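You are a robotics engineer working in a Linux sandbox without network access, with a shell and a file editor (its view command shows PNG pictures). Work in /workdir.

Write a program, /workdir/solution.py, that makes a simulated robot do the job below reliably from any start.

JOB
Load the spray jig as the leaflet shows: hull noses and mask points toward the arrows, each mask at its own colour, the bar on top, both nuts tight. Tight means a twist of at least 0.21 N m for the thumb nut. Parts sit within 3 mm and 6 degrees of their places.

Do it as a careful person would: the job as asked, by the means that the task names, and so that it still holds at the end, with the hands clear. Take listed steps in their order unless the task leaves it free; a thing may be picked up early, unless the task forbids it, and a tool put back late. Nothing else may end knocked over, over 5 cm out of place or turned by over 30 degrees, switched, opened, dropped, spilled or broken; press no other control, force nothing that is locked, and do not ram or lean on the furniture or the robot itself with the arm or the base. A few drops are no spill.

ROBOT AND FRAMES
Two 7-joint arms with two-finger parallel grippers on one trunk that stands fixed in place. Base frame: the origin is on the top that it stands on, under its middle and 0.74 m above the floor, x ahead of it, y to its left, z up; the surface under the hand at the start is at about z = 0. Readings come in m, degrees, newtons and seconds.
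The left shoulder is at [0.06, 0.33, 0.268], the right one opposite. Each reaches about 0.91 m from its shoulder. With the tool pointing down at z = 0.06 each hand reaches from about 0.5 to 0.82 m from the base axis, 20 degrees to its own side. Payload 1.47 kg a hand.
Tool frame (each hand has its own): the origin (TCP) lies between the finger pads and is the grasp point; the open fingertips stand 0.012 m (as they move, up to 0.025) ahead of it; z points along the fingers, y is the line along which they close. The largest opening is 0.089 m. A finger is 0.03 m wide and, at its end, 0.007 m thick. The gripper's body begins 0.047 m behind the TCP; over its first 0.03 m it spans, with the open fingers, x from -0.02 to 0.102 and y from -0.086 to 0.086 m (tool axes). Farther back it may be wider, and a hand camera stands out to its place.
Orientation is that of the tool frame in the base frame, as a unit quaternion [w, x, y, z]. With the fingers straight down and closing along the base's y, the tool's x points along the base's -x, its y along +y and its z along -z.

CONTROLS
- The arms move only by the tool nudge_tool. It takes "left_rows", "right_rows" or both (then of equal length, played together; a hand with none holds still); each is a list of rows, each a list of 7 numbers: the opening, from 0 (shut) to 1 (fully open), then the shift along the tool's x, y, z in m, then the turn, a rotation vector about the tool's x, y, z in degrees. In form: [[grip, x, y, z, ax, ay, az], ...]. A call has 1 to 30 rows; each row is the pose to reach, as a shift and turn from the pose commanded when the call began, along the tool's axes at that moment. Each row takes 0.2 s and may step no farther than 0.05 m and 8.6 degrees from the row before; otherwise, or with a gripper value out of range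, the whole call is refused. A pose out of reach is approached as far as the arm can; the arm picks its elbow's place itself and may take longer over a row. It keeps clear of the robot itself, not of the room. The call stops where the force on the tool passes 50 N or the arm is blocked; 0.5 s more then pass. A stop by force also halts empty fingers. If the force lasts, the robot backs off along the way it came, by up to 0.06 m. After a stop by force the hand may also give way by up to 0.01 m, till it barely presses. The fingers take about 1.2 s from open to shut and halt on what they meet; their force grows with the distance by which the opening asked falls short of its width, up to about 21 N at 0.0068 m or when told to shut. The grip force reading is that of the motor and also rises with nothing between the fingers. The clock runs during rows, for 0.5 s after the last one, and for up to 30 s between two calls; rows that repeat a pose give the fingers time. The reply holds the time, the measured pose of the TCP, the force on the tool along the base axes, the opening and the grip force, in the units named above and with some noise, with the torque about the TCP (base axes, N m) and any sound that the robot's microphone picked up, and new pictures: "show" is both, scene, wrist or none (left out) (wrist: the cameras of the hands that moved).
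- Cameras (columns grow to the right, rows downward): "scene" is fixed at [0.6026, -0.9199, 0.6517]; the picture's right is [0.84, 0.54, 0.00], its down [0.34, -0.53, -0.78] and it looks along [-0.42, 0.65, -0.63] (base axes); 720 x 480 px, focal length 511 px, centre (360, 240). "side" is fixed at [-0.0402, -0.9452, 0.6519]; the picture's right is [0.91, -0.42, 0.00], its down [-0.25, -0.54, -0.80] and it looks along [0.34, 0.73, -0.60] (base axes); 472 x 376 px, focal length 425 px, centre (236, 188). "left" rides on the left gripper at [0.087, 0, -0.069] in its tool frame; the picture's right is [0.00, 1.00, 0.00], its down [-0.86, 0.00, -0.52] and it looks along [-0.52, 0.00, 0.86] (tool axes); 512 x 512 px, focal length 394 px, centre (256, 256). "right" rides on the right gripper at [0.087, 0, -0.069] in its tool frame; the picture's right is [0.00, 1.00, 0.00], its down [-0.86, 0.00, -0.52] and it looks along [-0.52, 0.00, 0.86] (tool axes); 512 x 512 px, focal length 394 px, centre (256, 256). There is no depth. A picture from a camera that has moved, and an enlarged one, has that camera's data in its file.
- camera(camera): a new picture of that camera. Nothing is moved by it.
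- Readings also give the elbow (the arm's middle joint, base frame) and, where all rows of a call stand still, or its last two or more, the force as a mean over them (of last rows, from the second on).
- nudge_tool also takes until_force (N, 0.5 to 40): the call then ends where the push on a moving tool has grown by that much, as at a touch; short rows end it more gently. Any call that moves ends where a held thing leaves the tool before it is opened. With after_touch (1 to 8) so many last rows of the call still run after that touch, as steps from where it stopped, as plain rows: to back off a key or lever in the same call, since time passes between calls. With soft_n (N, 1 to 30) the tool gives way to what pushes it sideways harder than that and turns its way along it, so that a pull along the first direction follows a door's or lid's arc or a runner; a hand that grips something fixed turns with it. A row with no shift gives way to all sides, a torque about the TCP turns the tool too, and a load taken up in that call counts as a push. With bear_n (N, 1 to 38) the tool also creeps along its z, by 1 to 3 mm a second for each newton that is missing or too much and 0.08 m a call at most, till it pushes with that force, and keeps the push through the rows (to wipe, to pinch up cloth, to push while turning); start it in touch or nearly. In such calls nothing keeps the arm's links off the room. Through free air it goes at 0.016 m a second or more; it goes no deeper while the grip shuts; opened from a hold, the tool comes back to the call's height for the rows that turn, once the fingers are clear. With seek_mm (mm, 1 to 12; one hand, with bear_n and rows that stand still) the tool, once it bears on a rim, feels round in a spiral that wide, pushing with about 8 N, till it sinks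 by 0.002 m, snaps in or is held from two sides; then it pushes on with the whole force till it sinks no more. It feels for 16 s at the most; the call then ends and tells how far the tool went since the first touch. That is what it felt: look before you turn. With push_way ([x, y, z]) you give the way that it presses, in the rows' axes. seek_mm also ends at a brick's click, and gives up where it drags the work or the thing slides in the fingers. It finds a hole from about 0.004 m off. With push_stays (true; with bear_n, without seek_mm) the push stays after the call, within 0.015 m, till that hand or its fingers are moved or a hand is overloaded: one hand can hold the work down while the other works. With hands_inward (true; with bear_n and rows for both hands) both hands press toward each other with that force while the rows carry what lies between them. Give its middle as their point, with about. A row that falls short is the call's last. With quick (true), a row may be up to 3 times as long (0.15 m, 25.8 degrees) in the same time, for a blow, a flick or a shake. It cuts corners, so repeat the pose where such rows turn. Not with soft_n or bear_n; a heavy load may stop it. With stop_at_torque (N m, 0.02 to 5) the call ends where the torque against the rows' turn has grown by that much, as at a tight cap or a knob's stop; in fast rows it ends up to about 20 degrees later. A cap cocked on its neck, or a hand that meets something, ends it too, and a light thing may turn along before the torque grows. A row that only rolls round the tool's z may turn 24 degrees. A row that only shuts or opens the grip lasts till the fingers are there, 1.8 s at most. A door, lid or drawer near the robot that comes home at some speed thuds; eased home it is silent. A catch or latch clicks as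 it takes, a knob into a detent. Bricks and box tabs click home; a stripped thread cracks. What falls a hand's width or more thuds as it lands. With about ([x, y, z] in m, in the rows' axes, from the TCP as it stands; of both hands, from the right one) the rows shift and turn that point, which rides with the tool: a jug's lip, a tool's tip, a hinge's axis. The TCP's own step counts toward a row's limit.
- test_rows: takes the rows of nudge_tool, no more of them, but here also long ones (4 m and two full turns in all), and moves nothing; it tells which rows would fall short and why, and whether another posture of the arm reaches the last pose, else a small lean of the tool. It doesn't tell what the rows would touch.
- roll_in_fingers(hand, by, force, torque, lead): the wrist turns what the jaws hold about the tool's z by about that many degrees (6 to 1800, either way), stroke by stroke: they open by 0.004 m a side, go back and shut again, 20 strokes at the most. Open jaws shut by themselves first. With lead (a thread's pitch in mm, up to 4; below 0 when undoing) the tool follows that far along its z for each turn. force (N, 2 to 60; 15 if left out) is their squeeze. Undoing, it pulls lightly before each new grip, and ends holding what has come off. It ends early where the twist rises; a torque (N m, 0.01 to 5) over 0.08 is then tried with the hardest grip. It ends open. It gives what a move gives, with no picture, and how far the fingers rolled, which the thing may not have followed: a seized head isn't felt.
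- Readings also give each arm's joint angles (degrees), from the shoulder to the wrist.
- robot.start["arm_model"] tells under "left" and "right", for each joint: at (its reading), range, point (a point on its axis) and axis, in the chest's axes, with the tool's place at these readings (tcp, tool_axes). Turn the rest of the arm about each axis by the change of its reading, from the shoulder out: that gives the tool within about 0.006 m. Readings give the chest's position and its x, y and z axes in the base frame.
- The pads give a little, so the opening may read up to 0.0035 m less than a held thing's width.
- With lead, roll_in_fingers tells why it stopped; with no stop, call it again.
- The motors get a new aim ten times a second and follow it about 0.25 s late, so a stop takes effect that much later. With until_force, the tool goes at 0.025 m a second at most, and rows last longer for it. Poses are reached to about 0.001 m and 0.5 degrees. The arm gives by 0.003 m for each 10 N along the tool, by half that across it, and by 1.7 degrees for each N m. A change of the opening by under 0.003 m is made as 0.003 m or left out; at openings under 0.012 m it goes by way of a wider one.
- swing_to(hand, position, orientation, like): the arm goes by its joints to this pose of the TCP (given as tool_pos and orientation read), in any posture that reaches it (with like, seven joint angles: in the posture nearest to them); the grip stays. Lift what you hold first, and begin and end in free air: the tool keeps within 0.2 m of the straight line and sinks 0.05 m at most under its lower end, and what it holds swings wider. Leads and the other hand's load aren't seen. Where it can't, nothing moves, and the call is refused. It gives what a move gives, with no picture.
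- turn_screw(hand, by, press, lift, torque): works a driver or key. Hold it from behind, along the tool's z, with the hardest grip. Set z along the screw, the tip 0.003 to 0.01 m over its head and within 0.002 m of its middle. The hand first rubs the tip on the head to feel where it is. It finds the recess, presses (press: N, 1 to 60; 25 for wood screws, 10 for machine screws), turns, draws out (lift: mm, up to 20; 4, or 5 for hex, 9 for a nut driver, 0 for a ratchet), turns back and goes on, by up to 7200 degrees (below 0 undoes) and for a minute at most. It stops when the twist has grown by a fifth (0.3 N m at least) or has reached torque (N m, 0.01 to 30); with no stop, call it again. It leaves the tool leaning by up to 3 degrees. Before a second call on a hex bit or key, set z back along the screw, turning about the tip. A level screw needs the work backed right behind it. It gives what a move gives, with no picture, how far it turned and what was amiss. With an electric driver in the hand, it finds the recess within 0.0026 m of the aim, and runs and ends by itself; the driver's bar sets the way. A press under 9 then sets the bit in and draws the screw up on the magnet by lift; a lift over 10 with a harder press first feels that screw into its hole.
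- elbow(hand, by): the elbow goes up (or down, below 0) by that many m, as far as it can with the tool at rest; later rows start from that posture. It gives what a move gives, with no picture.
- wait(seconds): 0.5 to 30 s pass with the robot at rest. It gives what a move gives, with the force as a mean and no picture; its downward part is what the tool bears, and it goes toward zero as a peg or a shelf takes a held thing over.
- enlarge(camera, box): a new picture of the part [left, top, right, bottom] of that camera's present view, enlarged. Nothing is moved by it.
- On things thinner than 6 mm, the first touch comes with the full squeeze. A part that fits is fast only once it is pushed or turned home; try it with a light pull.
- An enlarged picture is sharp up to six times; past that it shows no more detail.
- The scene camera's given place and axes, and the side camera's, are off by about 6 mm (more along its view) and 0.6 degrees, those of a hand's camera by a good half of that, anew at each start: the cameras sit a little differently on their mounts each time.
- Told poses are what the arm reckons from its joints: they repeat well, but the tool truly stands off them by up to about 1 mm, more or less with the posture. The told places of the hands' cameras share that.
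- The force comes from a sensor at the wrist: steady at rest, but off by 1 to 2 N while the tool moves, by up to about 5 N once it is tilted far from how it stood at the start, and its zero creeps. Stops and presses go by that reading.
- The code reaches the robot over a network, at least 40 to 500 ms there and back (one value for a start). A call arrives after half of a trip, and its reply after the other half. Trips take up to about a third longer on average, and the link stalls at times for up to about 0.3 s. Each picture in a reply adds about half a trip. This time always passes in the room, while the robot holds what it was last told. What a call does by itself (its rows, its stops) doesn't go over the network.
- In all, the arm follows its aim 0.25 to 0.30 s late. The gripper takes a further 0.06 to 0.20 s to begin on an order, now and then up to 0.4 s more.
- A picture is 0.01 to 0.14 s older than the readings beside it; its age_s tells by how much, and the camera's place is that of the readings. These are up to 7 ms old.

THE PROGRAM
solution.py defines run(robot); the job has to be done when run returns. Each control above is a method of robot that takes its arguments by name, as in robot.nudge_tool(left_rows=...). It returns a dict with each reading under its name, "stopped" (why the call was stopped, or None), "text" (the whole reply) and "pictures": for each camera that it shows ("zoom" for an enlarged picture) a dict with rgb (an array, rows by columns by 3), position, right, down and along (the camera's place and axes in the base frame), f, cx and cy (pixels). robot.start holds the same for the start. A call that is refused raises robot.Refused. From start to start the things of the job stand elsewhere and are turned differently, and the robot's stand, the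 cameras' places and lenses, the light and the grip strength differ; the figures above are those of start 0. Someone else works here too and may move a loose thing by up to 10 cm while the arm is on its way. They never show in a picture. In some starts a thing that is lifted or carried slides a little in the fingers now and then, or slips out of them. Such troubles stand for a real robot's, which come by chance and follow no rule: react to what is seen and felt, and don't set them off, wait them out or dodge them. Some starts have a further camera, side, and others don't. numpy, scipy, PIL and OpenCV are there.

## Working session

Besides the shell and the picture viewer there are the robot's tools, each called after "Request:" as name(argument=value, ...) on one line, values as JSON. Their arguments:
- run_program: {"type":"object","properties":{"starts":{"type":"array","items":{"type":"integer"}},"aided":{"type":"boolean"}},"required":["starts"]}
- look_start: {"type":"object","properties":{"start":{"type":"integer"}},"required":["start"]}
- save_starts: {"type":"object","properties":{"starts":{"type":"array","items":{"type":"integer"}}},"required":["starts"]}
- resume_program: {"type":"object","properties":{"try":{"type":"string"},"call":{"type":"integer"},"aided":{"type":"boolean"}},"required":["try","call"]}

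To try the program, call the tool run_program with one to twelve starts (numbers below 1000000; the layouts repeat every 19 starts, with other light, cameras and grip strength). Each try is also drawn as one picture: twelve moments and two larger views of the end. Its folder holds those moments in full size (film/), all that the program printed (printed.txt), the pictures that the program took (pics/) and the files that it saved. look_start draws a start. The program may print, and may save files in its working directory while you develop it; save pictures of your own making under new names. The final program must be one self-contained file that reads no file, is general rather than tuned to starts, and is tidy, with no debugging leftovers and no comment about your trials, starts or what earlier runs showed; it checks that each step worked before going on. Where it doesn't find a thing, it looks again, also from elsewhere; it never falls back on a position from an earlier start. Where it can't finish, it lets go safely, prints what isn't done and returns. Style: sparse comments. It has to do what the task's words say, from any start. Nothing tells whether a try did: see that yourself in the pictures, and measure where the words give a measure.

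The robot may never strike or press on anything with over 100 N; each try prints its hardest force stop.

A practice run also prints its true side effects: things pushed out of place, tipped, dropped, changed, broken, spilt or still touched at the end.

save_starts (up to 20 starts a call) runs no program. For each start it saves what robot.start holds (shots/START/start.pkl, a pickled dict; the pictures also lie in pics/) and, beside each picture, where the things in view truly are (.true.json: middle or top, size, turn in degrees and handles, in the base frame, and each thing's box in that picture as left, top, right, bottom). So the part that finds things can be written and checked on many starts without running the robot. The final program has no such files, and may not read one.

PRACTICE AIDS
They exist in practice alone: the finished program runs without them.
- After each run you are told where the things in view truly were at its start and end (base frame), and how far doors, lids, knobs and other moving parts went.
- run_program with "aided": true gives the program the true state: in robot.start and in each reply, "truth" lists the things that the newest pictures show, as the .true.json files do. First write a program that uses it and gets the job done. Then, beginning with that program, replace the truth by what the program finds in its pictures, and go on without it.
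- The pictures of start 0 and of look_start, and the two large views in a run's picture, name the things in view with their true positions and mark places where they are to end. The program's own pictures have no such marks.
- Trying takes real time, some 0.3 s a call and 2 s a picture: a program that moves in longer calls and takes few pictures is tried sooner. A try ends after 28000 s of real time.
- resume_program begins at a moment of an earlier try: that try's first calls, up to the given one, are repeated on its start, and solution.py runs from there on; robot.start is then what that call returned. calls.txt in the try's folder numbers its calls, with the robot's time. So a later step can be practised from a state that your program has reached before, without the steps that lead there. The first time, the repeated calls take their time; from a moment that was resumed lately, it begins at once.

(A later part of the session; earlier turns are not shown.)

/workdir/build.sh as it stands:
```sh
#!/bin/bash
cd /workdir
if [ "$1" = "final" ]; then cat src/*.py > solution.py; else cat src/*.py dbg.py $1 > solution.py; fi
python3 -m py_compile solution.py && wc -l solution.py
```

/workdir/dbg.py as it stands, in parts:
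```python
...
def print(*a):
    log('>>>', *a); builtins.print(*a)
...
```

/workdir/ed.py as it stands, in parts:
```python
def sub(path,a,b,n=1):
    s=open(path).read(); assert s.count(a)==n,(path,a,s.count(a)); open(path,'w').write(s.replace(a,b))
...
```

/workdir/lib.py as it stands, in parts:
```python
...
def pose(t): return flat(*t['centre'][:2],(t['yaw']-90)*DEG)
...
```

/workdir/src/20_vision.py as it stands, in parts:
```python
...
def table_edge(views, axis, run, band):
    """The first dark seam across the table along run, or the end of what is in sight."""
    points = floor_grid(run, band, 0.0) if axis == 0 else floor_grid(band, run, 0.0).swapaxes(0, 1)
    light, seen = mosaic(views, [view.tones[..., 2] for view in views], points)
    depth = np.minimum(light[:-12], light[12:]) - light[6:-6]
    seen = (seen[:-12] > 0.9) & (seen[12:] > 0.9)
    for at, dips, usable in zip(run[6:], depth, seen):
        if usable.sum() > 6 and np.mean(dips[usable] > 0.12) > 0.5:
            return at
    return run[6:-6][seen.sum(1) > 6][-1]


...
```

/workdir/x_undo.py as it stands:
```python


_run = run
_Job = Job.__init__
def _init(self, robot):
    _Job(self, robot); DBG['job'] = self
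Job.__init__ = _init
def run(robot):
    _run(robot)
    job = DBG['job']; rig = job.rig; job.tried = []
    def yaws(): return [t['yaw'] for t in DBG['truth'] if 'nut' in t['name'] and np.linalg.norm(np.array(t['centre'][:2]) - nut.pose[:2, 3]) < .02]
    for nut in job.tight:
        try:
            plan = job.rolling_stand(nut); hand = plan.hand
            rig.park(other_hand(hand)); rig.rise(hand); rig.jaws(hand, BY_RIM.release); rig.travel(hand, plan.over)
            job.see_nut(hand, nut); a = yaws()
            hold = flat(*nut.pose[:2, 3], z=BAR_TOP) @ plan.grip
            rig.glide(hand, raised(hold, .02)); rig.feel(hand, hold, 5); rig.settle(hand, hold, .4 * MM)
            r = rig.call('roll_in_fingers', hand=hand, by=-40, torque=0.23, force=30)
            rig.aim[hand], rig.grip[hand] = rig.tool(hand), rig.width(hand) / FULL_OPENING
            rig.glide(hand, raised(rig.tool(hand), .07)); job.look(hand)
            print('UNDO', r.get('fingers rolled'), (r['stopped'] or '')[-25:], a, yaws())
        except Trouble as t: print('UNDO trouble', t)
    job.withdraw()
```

```bash
cd /workdir && cat src/40_job.py; cat dbg.py
```

```text
# ---------------------------------------------------------------- the job

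HOVER, NEAR = 0.105, 0.04
PLATE, MASK_FLOOR, BAR_FLOOR, BAR_TOP, NUT_REST = 0.014, 0.0275, 0.0565, 0.0685, 0.076
PITCH = 1.25
TWISTS = (0.3, 0.3, 0.27, 0.25, 0.235)
PINCH = frame((0, 0, 0.018))
MEETING = (0.35, 0, 0.45)


@dataclass
class Plan:
    """A way to move a part: the postures are those over it, after the lift, and over its goal."""
    cost: float
    hand: str
    grip: np.ndarray
    goal: int
    over: np.ndarray
    lifted: np.ndarray
    arrived: np.ndarray


def hover_over(goal, part):
    return raised(goal, max(HOVER - goal[2, 3], part.handling.depth + 0.035))


def descent(goal, part, grip):
    return between(hover_over(goal, part) @ grip, goal @ grip, 0.035, first=True)


def approach(part, grip):
    """Tool frames for the first look at a part, for the last look, and for taking it."""
    low, last = part.pose @ grip, part.pose @ frame((0, 0, NEAR)) @ grip
    aside = frame(part.handling.peek * low[:3, 0] * (1, 1, 0))
    return aside @ raised(last, HOVER - NEAR), last, low


def squeeze(opening, frames, boxes):
    """The cost of taking the hand through frames among low things."""
    shape = hand_balls(opening)
    return float(crowding(box_gap(np.stack([np.c_[carry(f, shape[:, :3]), shape[:, 3]] for f in frames]), boxes).min()))


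def looking_down(x, y, z, yaws):
    return [fingers_down(x, y, z, yaw) @ inv(MOUNT) for yaw in yaws]


def distinct(plans, count):
    """The cheapest plans that differ from each other."""
    kept = []
    for plan in sorted(plans, key=lambda p: p.cost):
        unlike = (np.abs(np.r_[plan.lifted - k.lifted, plan.arrived - k.arrived]).max() > 25 * DEG for k in kept)
        if len(kept) < count and plan.cost < np.inf and all(unlike):
            kept.append(plan)
    return kept


class Job:
    def __init__(self, robot):
        self.room = Room()
        self.rig = Rig(robot, self.room)
        self.eyes = {hand: Eye() for hand in HANDS}
        self.hulls = [Part(HULL, BY_SIDES) for _ in NESTS]
        self.masks = {colour: Part(kind, BY_KNOB) for colour, kind in MASKS.items()}
        self.bar = Part(BAR, BY_MIDDLE)
        self.nuts = [Part(NUT, BY_RIM) for _ in range(2)]
        self.parts = [self.bar, *self.masks.values(), *self.hulls, *self.nuts]
        self.jig, self.jig_lost = None, False
        self.nest_of = {}
        self.tried, self.tight = [], []
        self.held = None

    def do(self):
        views = self.persist(self.survey)
        for hand in HANDS:
            self.persist(self.calibrate, hand)
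        self.room.survey(views)
        self.take_stock(views)
        for parts in (self.hulls, list(self.masks.values()), [self.bar]):
            for _ in parts:
                self.persist(self.load, parts)
        for _ in self.nuts:
            self.persist(self.tighten, self.persist(self.load, self.nuts))

    def persist(self, step, *args, attempts=16):
        for attempt in range(attempts):
            try:
                return step(*args, attempt=attempt)
            except Trouble as trouble:
                print(f"{step.__name__}: {trouble}")
                self.let_go()
        raise Trouble(f"{step.__name__} failed {attempts} times")

    def seats(self, part):
        """Where in the jig a part may go."""
        def at(parts, y):
            return [p.seat for p in parts if p.seat is not None and abs(p.seat[1, 3] - y * MM) < 0.02]

        if part.kind is HULL:
            return [flat(0, y * MM, 0, PLATE) for y in NESTS if not at(self.hulls, y)]
        if part.kind is BAR:
            return [flat(0, 0, yaw * DEG, BAR_FLOOR) for yaw in (-90, 90)]
        if part.kind is NUT:
            return [flat(0, y * MM, yaw * DEG, NUT_REST) for y in (-STUD, STUD) if not at(self.nuts, y)
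                    for yaw in (0, 90, 180, 270)]
        hull, = at(self.hulls, self.nest_of[part.kind.name])
        return [flat(0.6 * hull[0, 3], hull[1, 3], 0, MASK_FLOOR)]

    def undone(self):
        return ([f"{part.kind.name} not in place" for part in self.parts if part.seat is None]
                + ["nut not tight" for nut in self.nuts if nut.seat is not None and nut not in self.tight])

    # ------------------------------------------------------------ looking

    def look(self, hand):
        picture = self.rig.picture(hand)
        return View(self.eyes[hand], picture, self.rig.tool(hand)[:3, 3], self.rig.width(hand))

    def withdraw(self):
        for hand in sorted(HANDS, key=lambda hand: -abs(self.rig.tool(hand)[1, 3])):
            self.rig.park(hand)

    def overview(self):
        """Pictures from high above, with the jaws open and shut so as to see past them."""
        self.withdraw()
        views = []
        for hand in HANDS:
            for opening in (FULL_OPENING, 0.0):
                self.rig.jaws(hand, opening)
                views.append(self.look(hand))
        return views

    def vantages(self):
        """Closer views over the whole table, one after the other."""
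        low, high = self.room.bounds(0.0)
        for y in np.linspace(high[1] - 0.12, low[1] + 0.12, 5):
            hand = HANDS[bool(y < 0)]
            self.rig.park(other_hand(hand))
            for x in (0.18, high[0] - 0.14):
                try:
                    self.rig.jaws(hand, FULL_OPENING)
                    self.rig.reach(hand, looking_down(x, y, 0.5, np.arange(0, 360, 30) * DEG))
                except Trouble:
                    continue
                yield [self.look(hand)]

    def survey(self, attempt):
        views = self.overview()
        self.room.survey(views)
        self.find_jig(views, 0.65)
        return views

    def find_jig(self, overview, needed, turns=None):
        for views in chain([overview], self.vantages()):
            views = [view.without(self.room.screen()) for view in views]
            score, place = search(views, JIG, *self.room.bounds(), turns=turns)[0]
            if score > needed:
                self.jig_lost = False
                return self.set_jig(place)
        raise Trouble("the jig isn't in sight")

    def set_jig(self, place):
        self.jig = flat(*place[:2, 3], yaw_of(place), place[2, 3])
        for part in self.parts:
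            if part.seat is not None:
                part.pose = self.jig @ part.seat

    def take_stock(self, views, heights=(0.0,)):
        """Finds the parts whose poses aren't known."""
        views = [view.without(self.room.screen()) for view in views]
        for part in self.parts:
            if part.pose is None:
                part.pose = next(iter(self.spot(part, views, *self.room.bounds(), heights)), None)

    def outlines(self, kinds, but=None):
        return [p.outline() for p in self.parts if p is not but and p.pose is not None and p.kind in kinds]

    def ground(self, pose):
        """The height of what is under a place: the table or the jig's plate."""
        return PLATE * (box_gap(np.r_[pose[:2, 3], 0.01, 0][None, None], [box(self.jig, JIG.corners)])[0] < 0)

    def spot(self, part, views, low, high, heights):
        """Likely poses of a part, the best first; other parts that could pass for it are left out."""
        views = [view.without(self.outlines([HULL] if part.kind is HULL else [*MASKS.values(), NUT], part))
                 for view in views]
        found = sorted((one for z in heights for one in search(views, part.kind, low, high, z, 2)), key=lambda f: -f[0])
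        return [pose for score, pose in found if score > (0.86 if part.kind.round else 0.62)
                and self.room.open_at(pose[:3, 3]) and pose[2, 3] >= self.ground(pose)]

    def find(self, parts):
        """Looks for the parts over the whole table, then from elsewhere."""
        for part in self.parts:
            if part.seat is None:
                part.pose = None
        overview = self.overview()
        if self.jig_lost:
            self.find_jig(overview, 0.45, yaw_of(self.jig) + np.array([-0.7, 0.7]))
        for views in chain([overview], self.vantages()):
            self.take_stock(views)
            self.take_stock(views, (PLATE, 0.04))
            if all(part.pose is not None for part in parts):
                return

    def calibrate(self, hand, attempt):
        """Looks at the empty jig from several sides, to learn the camera's mount and the nests' colours."""
        if attempt:
            self.find_jig(self.overview(), 0.65)
        self.rig.park(other_hand(hand))
        self.rig.jaws(hand, FULL_OPENING)
        views, places = [], []
        first = yaw_of(self.rig.tool(hand)) + attempt * 25 * DEG
        for turn, z in ((-100, 0.2), (-20, 0.14), (20, 0.21), (100, 0.16), (180, 0.19)):
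            yaws = first + (turn + np.array([0, -20, 20])) * DEG
            try:
                self.rig.reach(hand, [fingers_down(*self.jig[:2, 3], z, yaw) @ flat(-0.01, 0) for yaw in yaws])
            except Trouble:
                continue
            views.append(self.look(hand))
            middle, yaw = self.jig[:2, 3], yaw_of(self.jig)
            places.append(search(views[-1:], JIG, middle - 0.022, middle + 0.022, turns=(yaw - 0.08, yaw + 0.08))[0][1])
        if len(views) < 3:
            raise Trouble(f"the {hand} hand can't get over the jig")
        self.set_jig(calibrate(views, JIG, places))
        arrows = np.stack([carry(self.jig, grid((62, 66, 70, 74), (y - 4, y, y + 4), 14.2)) for y in NESTS])
        for colour, mask in MASKS.items():
            match = np.multiply(*mosaic(views, [view.likeness(colour, 1.5) for view in views], arrows))
            self.nest_of[mask.name] = NESTS[match.mean(1).argmax()]
        if len(set(self.nest_of.values())) < len(NESTS):
            raise Trouble("the arrows' colours are unclear")

    def see_jig(self, view):
        """Measures the jig, by the bar once that is on it."""
        if self.bar.seat is None:
            view, edges = view.without(self.outlines([HULL, BAR, NUT, *MASKS.values()])), JIG.edges
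        else:
            view, edges = view.without(self.outlines([NUT])), placed(self.bar.seat, BAR.edges)
        seen = fit(view, edges, self.jig, leeway(1.2, 0.5, 0.1, 0.5), 0.0025)
        if seen.support < 0.7:
            loose = fit(view, edges, self.jig, leeway(5, 0.5, 0.1, 3), 0.008)
            seen = loose if loose.support > seen.support + 0.08 else seen
        if seen.support < 0.45:
            self.jig_lost = True
            raise Trouble("the jig isn't where it was")
        self.set_jig(seen.pose)

    def see_stud(self, view, seat):
        guess = self.jig @ flat(*seat[:2, 3])
        seen = fit(view, STUD_TIP, guess, leeway(1.2, 0.2, 0.05, 0.01), 0.0025)
        if seen.support > 0.5:
            self.set_jig(frame((seen.pose - guess)[:3, 3]) @ self.jig)

    def see_flat(self, view, part, kind):
        """Fits a kind of thing, lying flat, near where a part was last seen."""
        near = part.pose[:2, 3]
        nudges = [(0, 0, 0), (0, 0, -4), (0, 0, 4)] if not kind.round else [(0, 0, 0), *circle(2.5, 6, 0) / MM]
        guesses = [place @ flat(x * MM, y * MM, yaw * DEG)
                   for place in self.spot(part, [view], near - 0.13, near + 0.13, [self.ground(part.pose)])[:1]
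                   for x, y, yaw in nudges]
        return best_fit(view, kind.edges, guesses, kind.leeway(3, 0.5, 0.3, 4))

    def see_loose(self, view, part):
        """Measures a part near where it was last seen: lying flat, or else leaning on something."""
        last, kind = part.pose, part.kind
        seen = self.see_flat(view, part, kind)
        if seen.support < 0.78:
            places = self.spot(part, [view], last[:2, 3] - 0.13, last[:2, 3] + 0.13, np.arange(6) * PLATE)[:3]
            guesses = [last] + [place @ small(np.r_[0, 0, 0, tilt, 0] * 10 * DEG) for place in places
                                for tilt in ((0, 0), (1, 0), (-1, 0), (0, 1), (0, -1))]
            loose = best_fit(view, kind.edges, guesses, kind.leeway(4, 6, 8, 5), 0.005)
            seen = loose if loose.support > seen.support + 0.1 else seen
        if seen.support < (0.65 if kind.round else 0.5):
            part.pose = None
            raise Trouble(f"the {kind.name} isn't where it was")
        part.pose = toward(view, seen.pose, max(0, -carry(seen.pose, kind.corners)[:, 2].min()))
        turn = yaw_of(inv(part.pose) @ last)
        part.pose = part.pose @ flat(0, 0, round(turn / kind.period) * kind.period)

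    def see_held(self, view, part):
        """Measures how a part sits in the fingers; it can sag and swivel between them."""
        pinch = part.grip @ PINCH
        edges, guess = placed(inv(pinch), part.kind.edges), view.tool @ PINCH
        swivel = 0.01 if part.kind.round else 3 if part.handling is BY_KNOB else 0.6
        freedom = np.r_[0.6 * MM, 0.6 * MM, 2 * MM, np.array([0.6, 2, swivel]) * DEG]
        guesses = [guess @ small((0, 0, sag * MM, 0, tilt * DEG, 0)) for sag in (0, 3, 6, -3) for tilt in (0, -4, 4)]
        seen = best_fit(view, edges, guesses, freedom, 0.003)
        if seen.support < 0.65:
            loose = best_fit(view, edges, guesses, freedom * (8, 2, 3, 3, 5, 3), 0.007)
            seen = loose if loose.support > seen.support + 0.1 else seen
        if seen.support < 0.5:
            raise Trouble(f"the {part.kind.name} has shifted in the fingers")
        part.pose = seen.pose @ inv(pinch)
        part.grip = inv(part.pose) @ view.tool

    # ------------------------------------------------------------ planning

    def clutter(self, part):
        """Boxes round the low things that the fingers must miss when they take a part."""
        return [box(self.jig, corners) for corners in FIXTURES] + [
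            box(other.pose, other.kind.corners) for other in self.parts if other is not part and other.pose is not None]

    def laden(self, hand, part, grip):
        return self.rig.space(hand, np.vstack([hand_balls(part.handling.width), part.balls(grip)]), True)

    def setbacks(self, part):
        """The plans that have failed on a part where it lies."""
        return [plan for place, plan in self.tried if np.linalg.norm((place - part.pose)[:3, 3]) < 0.02]

    def options(self, hand, part, grip, goals, over, lifted, cost):
        plans, studs = [], [box(self.jig, corners) for corners in STUDS]
        for n, goal in enumerate(goals):
            way = descent(goal, part, grip)
            arrived, _, strain = self.laden(hand, part, grip).stands(way)
            total = (cost[:, None] + strain + 0.8 * np.abs(lifted[:, None] - arrived) @ TRAVEL
                     + squeeze(part.handling.release, way, studs))
            for i, j in zip(*np.unravel_index(np.argsort(total, None)[:60], total.shape)):
                plans.append(Plan(total[i, j], hand, grip, n, over[i], lifted[i], arrived[j]))
        return plans

    def feasible(self, part, plans, count, tries):
        for plan in distinct(plans, count):
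            space = self.laden(plan.hand, part, plan.grip)
            if space.route(plan.lifted, plan.arrived, FLOOR, self.rig.rng, LEVEL, tries):
< truncated lines 324-403 >
...own")
        self.see_loose(view, part)
        distance, angle = apart(planned, part.pose)
        if distance > 0.012 or angle > 12 * DEG or abs(tilt_of(part.pose) - tilt_of(planned)) > 4 * DEG:
            self.tried.pop()
            raise Trouble(f"the {name} lies otherwise than planned for")
        _, last, low = approach(part, plan.grip)
        rig.glide(hand, raised(last, HOVER - NEAR), last)
        view = self.look(hand)
        if fit(view, part.kind.edges, part.pose, leeway(0.8, 0.5, 0.3, 0.8), 0.002).support < 0.5:
            self.see_loose(view, part)
            raise Trouble(f"the {name} has been moved")
        rig.settle(hand, last)
        if rig.feel(hand, low, 5) > 2 * MM:
            raise Trouble(f"the fingers didn't get down to the {name}")
        rig.settle(hand, low, 0.8 * MM)
        if abs(rig.jaws(hand, 0.0) - part.handling.width) > 2.5 * MM:
            rig.jaws(hand, part.handling.opening)
            raise Trouble(f"the grip on the {name} is wrong")
        part.grip, self.held = plan.grip, (hand, part, part.pose)
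        rig.glide(hand, last, raised(last, HOVER - NEAR))
        self.see_held(self.look(hand), part)

    def convey(self, hand, part, goals):
        """Carries a part till it hovers over the first of the goals that can be reached, and tells which."""
        here = self.rig.joints(hand)[None]
        for goal in goals:
            plans = self.options(hand, part, part.grip, [goal], here, here, np.zeros(1))
            plan = self.feasible(part, plans, 12, 0) or self.feasible(part, plans, 6, 300)
            if plan:
                self.rig.travel(hand, plan.arrived, part.balls(part.grip))
                return goal
        raise Trouble(f"no way to carry the {part.kind.name}")

    def insert(self, hand, part, seat):
        """Aims by the pictures and lowers the part by touch, till it goes all the way down."""
        rig, how = self.rig, part.handling
        for x, y in how.trials:
            rig.glide(hand, hover_over(self.jig @ seat, part) @ part.grip)
            view = self.look(hand)
            self.see_held(view, part)
            self.see_jig(view)
            if part.kind is NUT:
                self.see_stud(view, seat)
            goal = self.jig @ seat @ flat(x * MM, y * MM)
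            above = raised(goal, how.depth + 0.01)
            rig.glide(hand, above @ part.grip)
            self.see_held(self.look(hand), part)
            rig.settle(hand, above @ part.grip, 0.4 * MM, 0.2 * DEG)
            height = rig.feel(hand, raised(goal, -0.004) @ part.grip, 5, 0.0025) - 0.004
            if how.seek and 0.002 < height < how.depth + 0.002 and self.holds(hand, part):
                height -= rig.seek(hand, how.seek)
            if not self.holds(hand, part):
                raise Trouble(f"the {part.kind.name} slipped out")
            if height < 0.003:
                part.pose, self.held = self.jig @ seat, None
                rig.jaws(hand, how.release)
                return
            print(f"the {part.kind.name} stopped {height / MM:.0f} mm above its place")
            rig.glide(hand, raised(rig.tool(hand), 0.012))
        raise Trouble(f"the {part.kind.name} doesn't go in")

    def holds(self, hand, part):
        return abs(self.rig.width(hand) - part.handling.width) < 0.004 and self.rig.gripping(hand)

    def check_seat(self, hand, part, seat):
        self.rig.glide(hand, raised(self.rig.tool(hand), 0.085))
        view = self.look(hand)
        self.see_jig(view)
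        if part.kind is NUT:
            view = view.without(self.outlines([NUT], part))
        seen = fit(view, part.kind.edges, self.jig @ seat, part.kind.leeway(1.5, 1.5, 1, 2))
        part.pose, off = seen.pose, six_of(inv(self.jig @ seat) @ seen.pose)
        if (seen.support < 0.55 or np.hypot(*off[:2]) > 2.2 * MM or off[2] > 2.5 * MM
                or np.hypot(*off[3:5]) > 3 * DEG or abs(off[5]) > 4 * DEG):
            raise Trouble(f"the {part.kind.name} doesn't sit right")
        part.seat = seat @ flat(*off[:2]) if part.kind is HULL else seat.copy()

    def let_go(self):
        """Puts down what is still held, and lifts the hands clear."""
        for _ in range(3):
            try:
                if self.held:
                    self.put_down(*self.held)
                for hand in HANDS:
                    self.rig.rise(hand)
                return
            except Trouble as trouble:
                print(f"letting go: {trouble}")

    def put_down(self, hand, part, place):
        rig = self.rig
        if not self.holds(hand, part):
            part.pose = self.held = None
            return
        bottom = carry(rig.tool(hand) @ inv(part.grip), part.kind.corners)[:, 2].min()
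        if np.linalg.norm((rig.tool(hand) @ inv(part.grip) - place)[:2, 3]) > 0.03:
            rig.glide(hand, raised(rig.tool(hand), max(0, HOVER - bottom)))
            place = self.convey(hand, part, [place, *self.clearings(part)])
        if rig.tool(hand)[2, 3] > (raised(place, 0.05) @ part.grip)[2, 3]:
            rig.glide(hand, raised(place, 0.05) @ part.grip)
        rig.feel(hand, raised(place, -0.006) @ part.grip, 4, 0.003)
        rig.jaws(hand, part.handling.opening)
        part.pose, self.held = place, None

    # ------------------------------------------------------------ the nuts

    def turn_over(self, nut):
        """Takes an upturned nut by its collar and passes it to the other hand, which gets it by the head."""
        rig, upturned, place = self.rig, Part(UPTURNED, BY_COLLAR), nut.pose
        upturned.pose, nut.pose = place, None
        plan = self.plan(upturned, [place])
        if plan is None:
            raise Trouble("the upturned nut is out of reach")
        self.take(upturned, plan)
        giver, taker = plan.hand, other_hand(plan.hand)
        offered = frame(MEETING, turn_about(0, -np.sign(rig.arms[giver].shoulder[1]) * 90 * DEG))
        rig.reach(giver, [offered @ flat(0, 0, yaw * DEG) @ upturned.grip for yaw in (0, 90, 180, 270)])
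        self.see_held(self.look(giver), upturned)
        upright = upturned.pose @ flat(0, 0, yaw_of(upturned.grip)) @ frame((0, 0, 0.015), turn_about(0, np.pi))
        grips = [grip_at(0, 31.5, yaw) for yaw in (90, 270)]
        rig.jaws(taker, BY_RIM.opening)
        rig.reach(taker, [upright @ frame((0, 0, 0.08)) @ grip for grip in grips])
        nut.grip = min(grips, key=lambda grip: apart(upright @ grip, rig.tool(taker))[1])
        rig.settle(taker, upright @ frame((0, 0, 0.02)) @ nut.grip)
        rig.feel(taker, upright @ nut.grip, 4)
        rig.jaws(taker, 0.0)
        done = self.holds(taker, nut)
        if done:
            nut.pose, self.held = upright, (taker, nut, place)
        leaving = giver if done else taker
        rig.jaws(leaving, BY_RIM.opening)
        rig.glide(leaving, rig.tool(leaving) @ frame((0, 0, -0.08)))
        rig.park(leaving)

    def rolling_stand(self, nut):
        """The hand, posture and grip that leave the most room to roll a nut."""
        plans = []
        for hand in HANDS:
            space = self.rig.space(hand, hand_balls(BY_RIM.release), True)
            for yaw in np.arange(0, 360, 45):
                grip = grip_at(0, 27.1, yaw)
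                low = frame(nut.pose[:3, 3]) @ grip
                turned = [low @ flat(0, 0, turn) for turn in np.r_[30:91:30, 60:-91:-30] * DEG]
                over, _, strain = space.stands([raised(low, 0.07), raised(low, 0.03), low, *turned])
                cost = strain + 0.5 * self.rig.effort(hand, over) + 0.5 * over[:, 6] ** 2
                for failed in self.setbacks(nut):
                    cost += (failed.hand == hand) * (1 + 3 * (np.abs(over - failed.over).max(1) < 25 * DEG))
                plans += [Plan(c, hand, grip, 0, q, q, q) for c, q in zip(cost, over)]
        if not plans:
            raise Trouble("no room to turn the nut")
        return min(plans, key=lambda plan: plan.cost)

    def see_nut(self, hand, nut):
        """Measures how high a nut stands on its stud."""
        view = self.look(hand)
        self.see_jig(view)
        seen = best_fit(view, NUT.edges, [raised(nut.pose, dz) for dz in (0, -0.004, 0.004)],
                        leeway(0.7, 3, 0.3, 0.01), 0.003)
        if seen.support < 0.6:
            raise Trouble("the nut isn't seen on its stud")
        height = seen.pose[2, 3]
        nut.seat[2, 3] = np.clip(height - self.jig[2, 3], BAR_TOP, NUT_REST + 0.002)
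        self.set_jig(frame((seen.pose - nut.pose)[:3, 3] * (1, 1, 0)) @ self.jig)
        return height - self.jig[2, 3]

    def tighten(self, nut, attempt):
        rig = self.rig
        if self.jig_lost:
            self.find([])
        plan = self.rolling_stand(nut)
        hand = plan.hand
        self.tried.append((nut.pose, plan))
        rig.park(other_hand(hand))
        rig.rise(hand)
        rig.jaws(hand, BY_RIM.release)
        rig.travel(hand, plan.over)
        height = self.see_nut(hand, nut)

        def hold():
            return flat(*nut.pose[:2, 3], z=max(height, BAR_TOP)) @ plan.grip

        rig.glide(hand, raised(hold(), 0.02))
        if rig.feel(hand, hold(), 5) > 2 * MM:
            raise Trouble("the fingers didn't get down to the nut")
        twists, tight = list(TWISTS), False
        while twists and not tight:
            rig.settle(hand, hold(), 0.4 * MM)
            reply = rig.roll(hand, 540, PITCH, twists.pop(0) if height < BAR_TOP - MM else twists[0])
            height -= max(reply["fingers rolled"], 90) / 360 * PITCH * MM
            tight = "torque asked" in (reply["stopped"] or "")
            if reply["stopped"] and not tight:
                break
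            rig.turn_back(hand, hold())
        rig.glide(hand, raised(rig.tool(hand), 0.07))
        nut.seat[2, 3] = max(height, BAR_TOP)
        if self.see_nut(hand, nut) > BAR_TOP + 2 * MM:
            raise Trouble("the nut hasn't gone down")
        if not tight:
            raise Trouble("the nut's twist stayed too low")
        self.tight.append(nut)


def run(robot):
    job = Job(robot)
    try:
        job.do()
    except Trouble as trouble:
        print(f"Giving up: {trouble}")
    job.let_go()
    try:
        job.withdraw()
    except Trouble as trouble:
        print(f"The hands stay just above the work: {trouble}")
    print("Not done: " + ", ".join(job.undone()) if job.undone() else "The jig is loaded and both nuts are tight.")


# ---------------------------------------------------------------- DEBUG
import pickle, time, functools
np.set_printoptions(precision=1, suppress=True, linewidth=200)
import builtins
def log(*a):
    with open('log.txt', 'a') as f: builtins.print(*a, file=f)
def print(*a):
    log('>>>', *a); builtins.print(*a)
DBG = dict(n=0, truth=None, k=0, job=None)
def _note(r):
    return ' | '.join(l for l in r['text'].split('\n') if not any(l.startswith(p) for p in('t:','left_','right_','chest','head','left joints','right joints')))
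_call = Rig.call
def call(self, name, **a):
    DBG['n'] += 1
    try:
        r = _call(self, name, **a)
    except Trouble as t:
        log('   #%d REFUSED %s' % (DBG['n'], t)); raise
    if r.get('truth'): DBG['truth'] = r['truth']
    n = _note(r).replace('the force on the tool changed by as much as was asked; the commanded pose now lies on the row\'s line, as far along as the tool got', 'touch')
    if n.strip(' |') and not n.startswith('pictures'): log('   #%d t=%.0f %s: %s' % (DBG['n'], self.state['t'], name, n[:260]))
    return r
Rig.call = call
def truth_of(part):
    best = None
    for t in DBG['truth'] or []:
        key = {'hull': 'casting', 'bar': 'clamp bar', 'nut': 'thumb nut', 'upturned nut': 'thumb nut', 'jig': 'spray jig'}.get(part[0], part[0].replace(' ', ' spray '))
        if t['name'].endswith(key) and 'centre' in t:
            P = flat(*t['centre'][:2], (t['yaw'] - 90) * DEG, t['foot_top_z'][0])
            P = P @ {'jig': flat(-.005, 0), 'hull': flat(.004, 0), 'bar': flat(0, 0, np.pi / 2)}.get(part[0], np.eye(4))
            d = np.linalg.norm((P - part[1])[:3, 3])
            if best is None or d < best[0]: best = (d, P)
    if best is None: return ''
    e = six_of(inv(best[1]) @ part[1])
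    return 'err %s %s' % (e[:3] / MM, e[3:] / DEG)
_look = Job.look
def look(self, hand):
    v = _look(self, hand); DBG['k'] += 1
    st = {k: x for k, x in self.rig.state.items() if k != 'pictures'}
    pickle.dump(dict(pic=self.rig.state['pictures'][hand], state=st, hand=hand, error=v.eye.error, cast=v.eye.cast, jig=self.jig, n=DBG['n'],
                     parts=[(p.kind.name, p.pose, p.grip, p.seat) for p in self.parts]), open('v%03d.pkl' % DBG['k'], 'wb'))
    return v
Job.look = look
_fit = fit
def fit(view, edges, guess, *a, **k):
    f = _fit(view, edges, guess, *a, **k)
    DBG.setdefault('sup', []).append(f.support)
    return f
def watched(name, what):
    fn = getattr(Job, name)
    @functools.wraps(fn)
    def w(self, *a, **k):
        DBG['sup'] = []; nm, before = what(self, *a)
        try:
            return fn(self, *a, **k)
        finally:
            nm, after = what(self, *a)
            mv = '' if before is None or after is None else 'moved %s %s' % (six_of(inv(before) @ after)[:3] / MM, six_of(inv(before) @ after)[3:] / DEG)
            log('      v%03d %s %s %.2f/%d %s %s' % (DBG['k'], name, nm, max(DBG['sup'] or [0]), len(DBG['sup']), mv, '' if after is None else truth_of((nm, after))))
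    setattr(Job, name, w)
watched('see_jig', lambda s, v: ('jig', s.jig))
watched('see_stud', lambda s, v, x: ('jig', s.jig))
watched('see_loose', lambda s, v, p: (p.kind.name, p.pose))
watched('see_held', lambda s, v, p: (p.kind.name, v.tool @ inv(p.grip)))
watched('check_seat', lambda s, h, p, x: (p.kind.name, p.pose))
watched('see_nut', lambda s, h, p: (p.kind.name, p.pose))
def traced(cls, name, show=lambda r: ''):
    fn = getattr(cls, name)
    @functools.wraps(fn)
    def w(self, *a, **k):
        rig = self.rig if cls is Job else self
        what = ' '.join(x.kind.name if isinstance(x, Part) else x if isinstance(x, str) else '' for x in a).strip()
        t0 = time.process_time()
        if cls is Job: log('#%d t=%.0f %s %s %s' % (DBG['n'], rig.state['t'], name, what, k or ''))
        r = fn(self, *a, **k)
        if show(r): log('   #%d %s -> %s (%.1fs)' % (DBG['n'], name, show(r), time.process_time() - t0))
        return r
    setattr(cls, name, w)
for n in ('survey', 'calibrate', 'load', 'take', 'convey', 'insert', 'tighten', 'find', 'relay', 'put_down', 'turn_over'): traced(Job, n)
traced(Job, 'plan', lambda p: p and '%s %.1f grip %s yaw %.0f goal %d' % (p.hand, p.cost, p.grip[:3, 3] / MM, yaw_of(p.grip) / DEG, p.goal))
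traced(Rig, 'roll', lambda r: 'left %s right %s' % (np.round(r['left_joint angles']), np.round(r['right_joint angles'])))
traced(Rig, 'seek', lambda r: '%.1f mm' % (r / MM))
traced(Rig, 'feel', lambda r: '%.1f mm' % (r / MM))
```

```bash
cd /workdir && sed -n 318,408p src/40_job.py
```

```text
        return plans

    def feasible(self, part, plans, count, tries):
        for plan in distinct(plans, count):
            space = self.laden(plan.hand, part, plan.grip)
            if space.route(plan.lifted, plan.arrived, FLOOR, self.rig.rng, LEVEL, tries):
                return plan
        return None

    def plan(self, part, goals):
        """Chooses the hand, the grip and the goal for a part; what has failed before counts against a choice."""
        opening, plans = part.handling.opening, []
        grips = [(cost + squeeze(opening, between(*approach(part, grip)[1:], 0.01), self.clutter(part)), grip)
                 for cost, grip in part.handling.grips]
        for cost, grip in sorted(grips, key=lambda pair: pair[0]):
            if cost == np.inf:
                break
            plan = self.feasible(part, [plan for plan in plans if plan.cost < cost + 3], 10, 0)
            if plan:
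                return plan
            first, last, low = approach(part, grip)
            way = between(first, last, 0.04, first=True) + [low, last, raised(last, HOVER - NEAR)]
            for hand in HANDS:
                over, lifted, strain = self.rig.space(hand, hand_balls(opening), True).stands(way)
                strain += cost + 0.5 * self.rig.effort(hand, over)
                for failed in self.setbacks(part):
                    if failed.hand == hand:
                        strain += 1 + 2 * (failed.grip is grip) + 3 * (np.abs(over - failed.over).max(1) < 25 * DEG)
                if len(over):
                    plans += self.options(hand, part, grip, goals, over, lifted, strain)
        return self.feasible(part, plans, 25, 0) or self.feasible(part, plans, 8, 150)

    def clearings(self, part):
        """Free places on the table, within easy reach, where a part can be put down and taken anew."""
        spots = floor_grid(np.arange(0.22, 0.52, 0.03), np.arange(-0.42, 0.45, 0.03), 0.01).reshape(-1, 3)
        gap = box_gap(np.c_[spots, np.zeros(len(spots))][:, None], self.room.tall() + self.clutter(part))
        usable = (gap > part.kind.corners[:, 0].max() + 0.03) & (np.linalg.norm(spots - part.pose[:3, 3], axis=1) > 0.08)
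        spots = sorted(spots[usable], key=lambda spot: np.hypot(spot[0] - 0.4, spot[1] - 0.5 * part.pose[1, 3]))
        return [flat(x, y, yaw * DEG) for x, y, _ in spots[:9:3] for yaw in (0, 90, 180, 270)]

    # ------------------------------------------------------------ handling

    def load(self, parts, attempt):
        """Puts one more of the parts in its place."""
        parts = [part for part in parts if part.seat is None]
        if self.jig_lost or attempt % 6 == 5 or any(part.pose is None for part in parts):
            self.find(parts)
        seen = sorted((part for part in parts if part.pose is not None), key=self.urgency)
        for part in seen:
            seats = self.seats(part)
            plan = self.plan(part, [self.jig @ seat for seat in seats])
            if plan and (len(self.setbacks(part)) < 4 or not self.relay(part)):
                self.take(part, plan)
                self.convey(plan.hand, part, [self.jig @ seats[plan.goal]])
                self.insert(plan.hand, part, seats[plan.goal])
                self.check_seat(plan.hand, part, seats[plan.goal])
                return part
            if plan or self.relay(part):
                raise Trouble(f"the {part.kind.name} had to be put down on the way")
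        raise Trouble(f"the {parts[0].kind.name} " + ("is out of reach" if seen else "isn't in sight"))

    def urgency(self, part):
        """What lies on the jig goes first, then what lies closest to an arm's foot."""
        reach = min(np.linalg.norm((part.pose[:3, 3] - arm.shoulder)[:2]) for arm in self.rig.arms.values())
        return len(self.setbacks(part)) // 3, part.pose[2, 3] < 0.003, reach

    def relay(self, part):
        """Takes a part up, to be put down where it is easier to get at."""
        goals = self.clearings(part)
        plan = self.plan(part, goals)
        if plan:
            self.take(part, plan)
            self.held = (plan.hand, part, goals[plan.goal])
        return plan is not None

    def take(self, part, plan):
        rig, hand, name, planned = self.rig, plan.hand, part.kind.name, part.pose
        self.tried.append((planned, plan))
        rig.park(other_hand(hand))
        rig.rise(hand)
        rig.jaws(hand, part.handling.opening)
        rig.travel(hand, plan.over)
        view = self.look(hand)
        if part.kind is NUT and self.see_flat(view, part, UPTURNED).support > 0.72:
            self.turn_over(part)
            raise Trouble("the nut lay upside down")
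        self.see_loose(view, part)
        distance, angle = apart(planned, part.pose)
        if distance > 0.012 or angle > 12 * DEG or abs(tilt_of(part.pose) - tilt_of(planned)) > 4 * DEG:
            self.tried.pop()
            raise Trouble(f"the {name} lies otherwise than planned for")
```

```bash
cd /workdir && cat summ.py ed.py lg.sh; ls runs | tail -8; awk 'length>120' src/*.py
```

```text
import json,glob,pickle,sys
for s in range(19):
    d=pickle.load(open(f'shots/{s}/start.pkl','rb'))
    th={}
    for f in glob.glob(f'shots/{s}/pics/*.true.json'):
        for t in json.load(open(f))['things']:
            th[(t['name'],tuple(t['centre']))]=t
    print('---',s,list(d['pictures']), d['left_tool_pos'],d['right_tool_pos'], d['chest position'])
    for k in sorted(th):
        t=th[k]
        if 'jar' in k[0]: continue
        print('  ',t['name'],t['centre'],t['size'],t['yaw'],t['tilt'],{a:b for a,b in t.items() if a not in('name','centre','size','yaw','tilt','box','foot_top_z')})
print(d.keys()); print(d['text']); print(d['arm_model'])
def sub(path,a,b,n=1):
    s=open(path).read(); assert s.count(a)==n,(path,a,s.count(a)); open(path,'w').write(s.replace(a,b))
A,V,T,O,R,J=('src/10_arm.py','src/20_vision.py','src/25_things.py','src/28_room.py','src/30_rig.py','src/40_job.py')
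#!/bin/bash
# lg.sh run pattern before after
grep -n -B${3:-8} -A${4:-8} -m${5:-3} -- "$2" /workdir/runs/$1/log.txt | cut -d- -f2- | cut -c1-190
024_start71
024_start72
024_start73
024_start74
024_start75
025_start69
026_start69
027_start74
        usable = (gap > part.kind.corners[:, 0].max() + 0.03) & (np.linalg.norm(spots - part.pose[:3, 3], axis=1) > 0.08)
```

```bash
cd /workdir && python3 - <<'E'
from ed import *
sub(J,'''        usable = (gap > part.kind.corners[:, 0].max() + 0.03) & (np.linalg.norm(spots - part.pose[:3, 3], axis=1) > 0.08)
        spots = sorted(spots[usable], key''','''        elsewhere = np.linalg.norm(spots - part.pose[:3, 3], axis=1) > 0.08
        usable = elsewhere & (gap > part.kind.corners[:, 0].max() + 0.03)
        spots = sorted(spots[usable], key''')
sub(J,'max(reply["fingers rolled"], 90)','max(reply.get("fingers rolled", 0), 90)')
sub(V,'''    for at, dips, usable in zip(run[6:], depth, seen):
        if usable.sum() > 6 and np.mean(dips[usable] > 0.12) > 0.5:
            return at
    return run[6:-6][seen.sum(1) > 6][-1]
''','''    end = run[0]
    for at, dips, usable in zip(run[6:], depth, seen):
        if usable.sum() > 6:
            end = at
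            if np.mean(dips[usable] > 0.12) > 0.5:
                break
    return end
''')
E
./build.sh x_undo.py; python3 -c "
for s in range(76,96): print(s, s%19, end='; ')"
```

```text
1830 solution.py
76 0; 77 1; 78 2; 79 3; 80 4; 81 5; 82 6; 83 7; 84 8; 85 9; 86 10; 87 11; 88 12; 89 13; 90 14; 91 15; 92 16; 93 17; 94 18; 95 0; 
```

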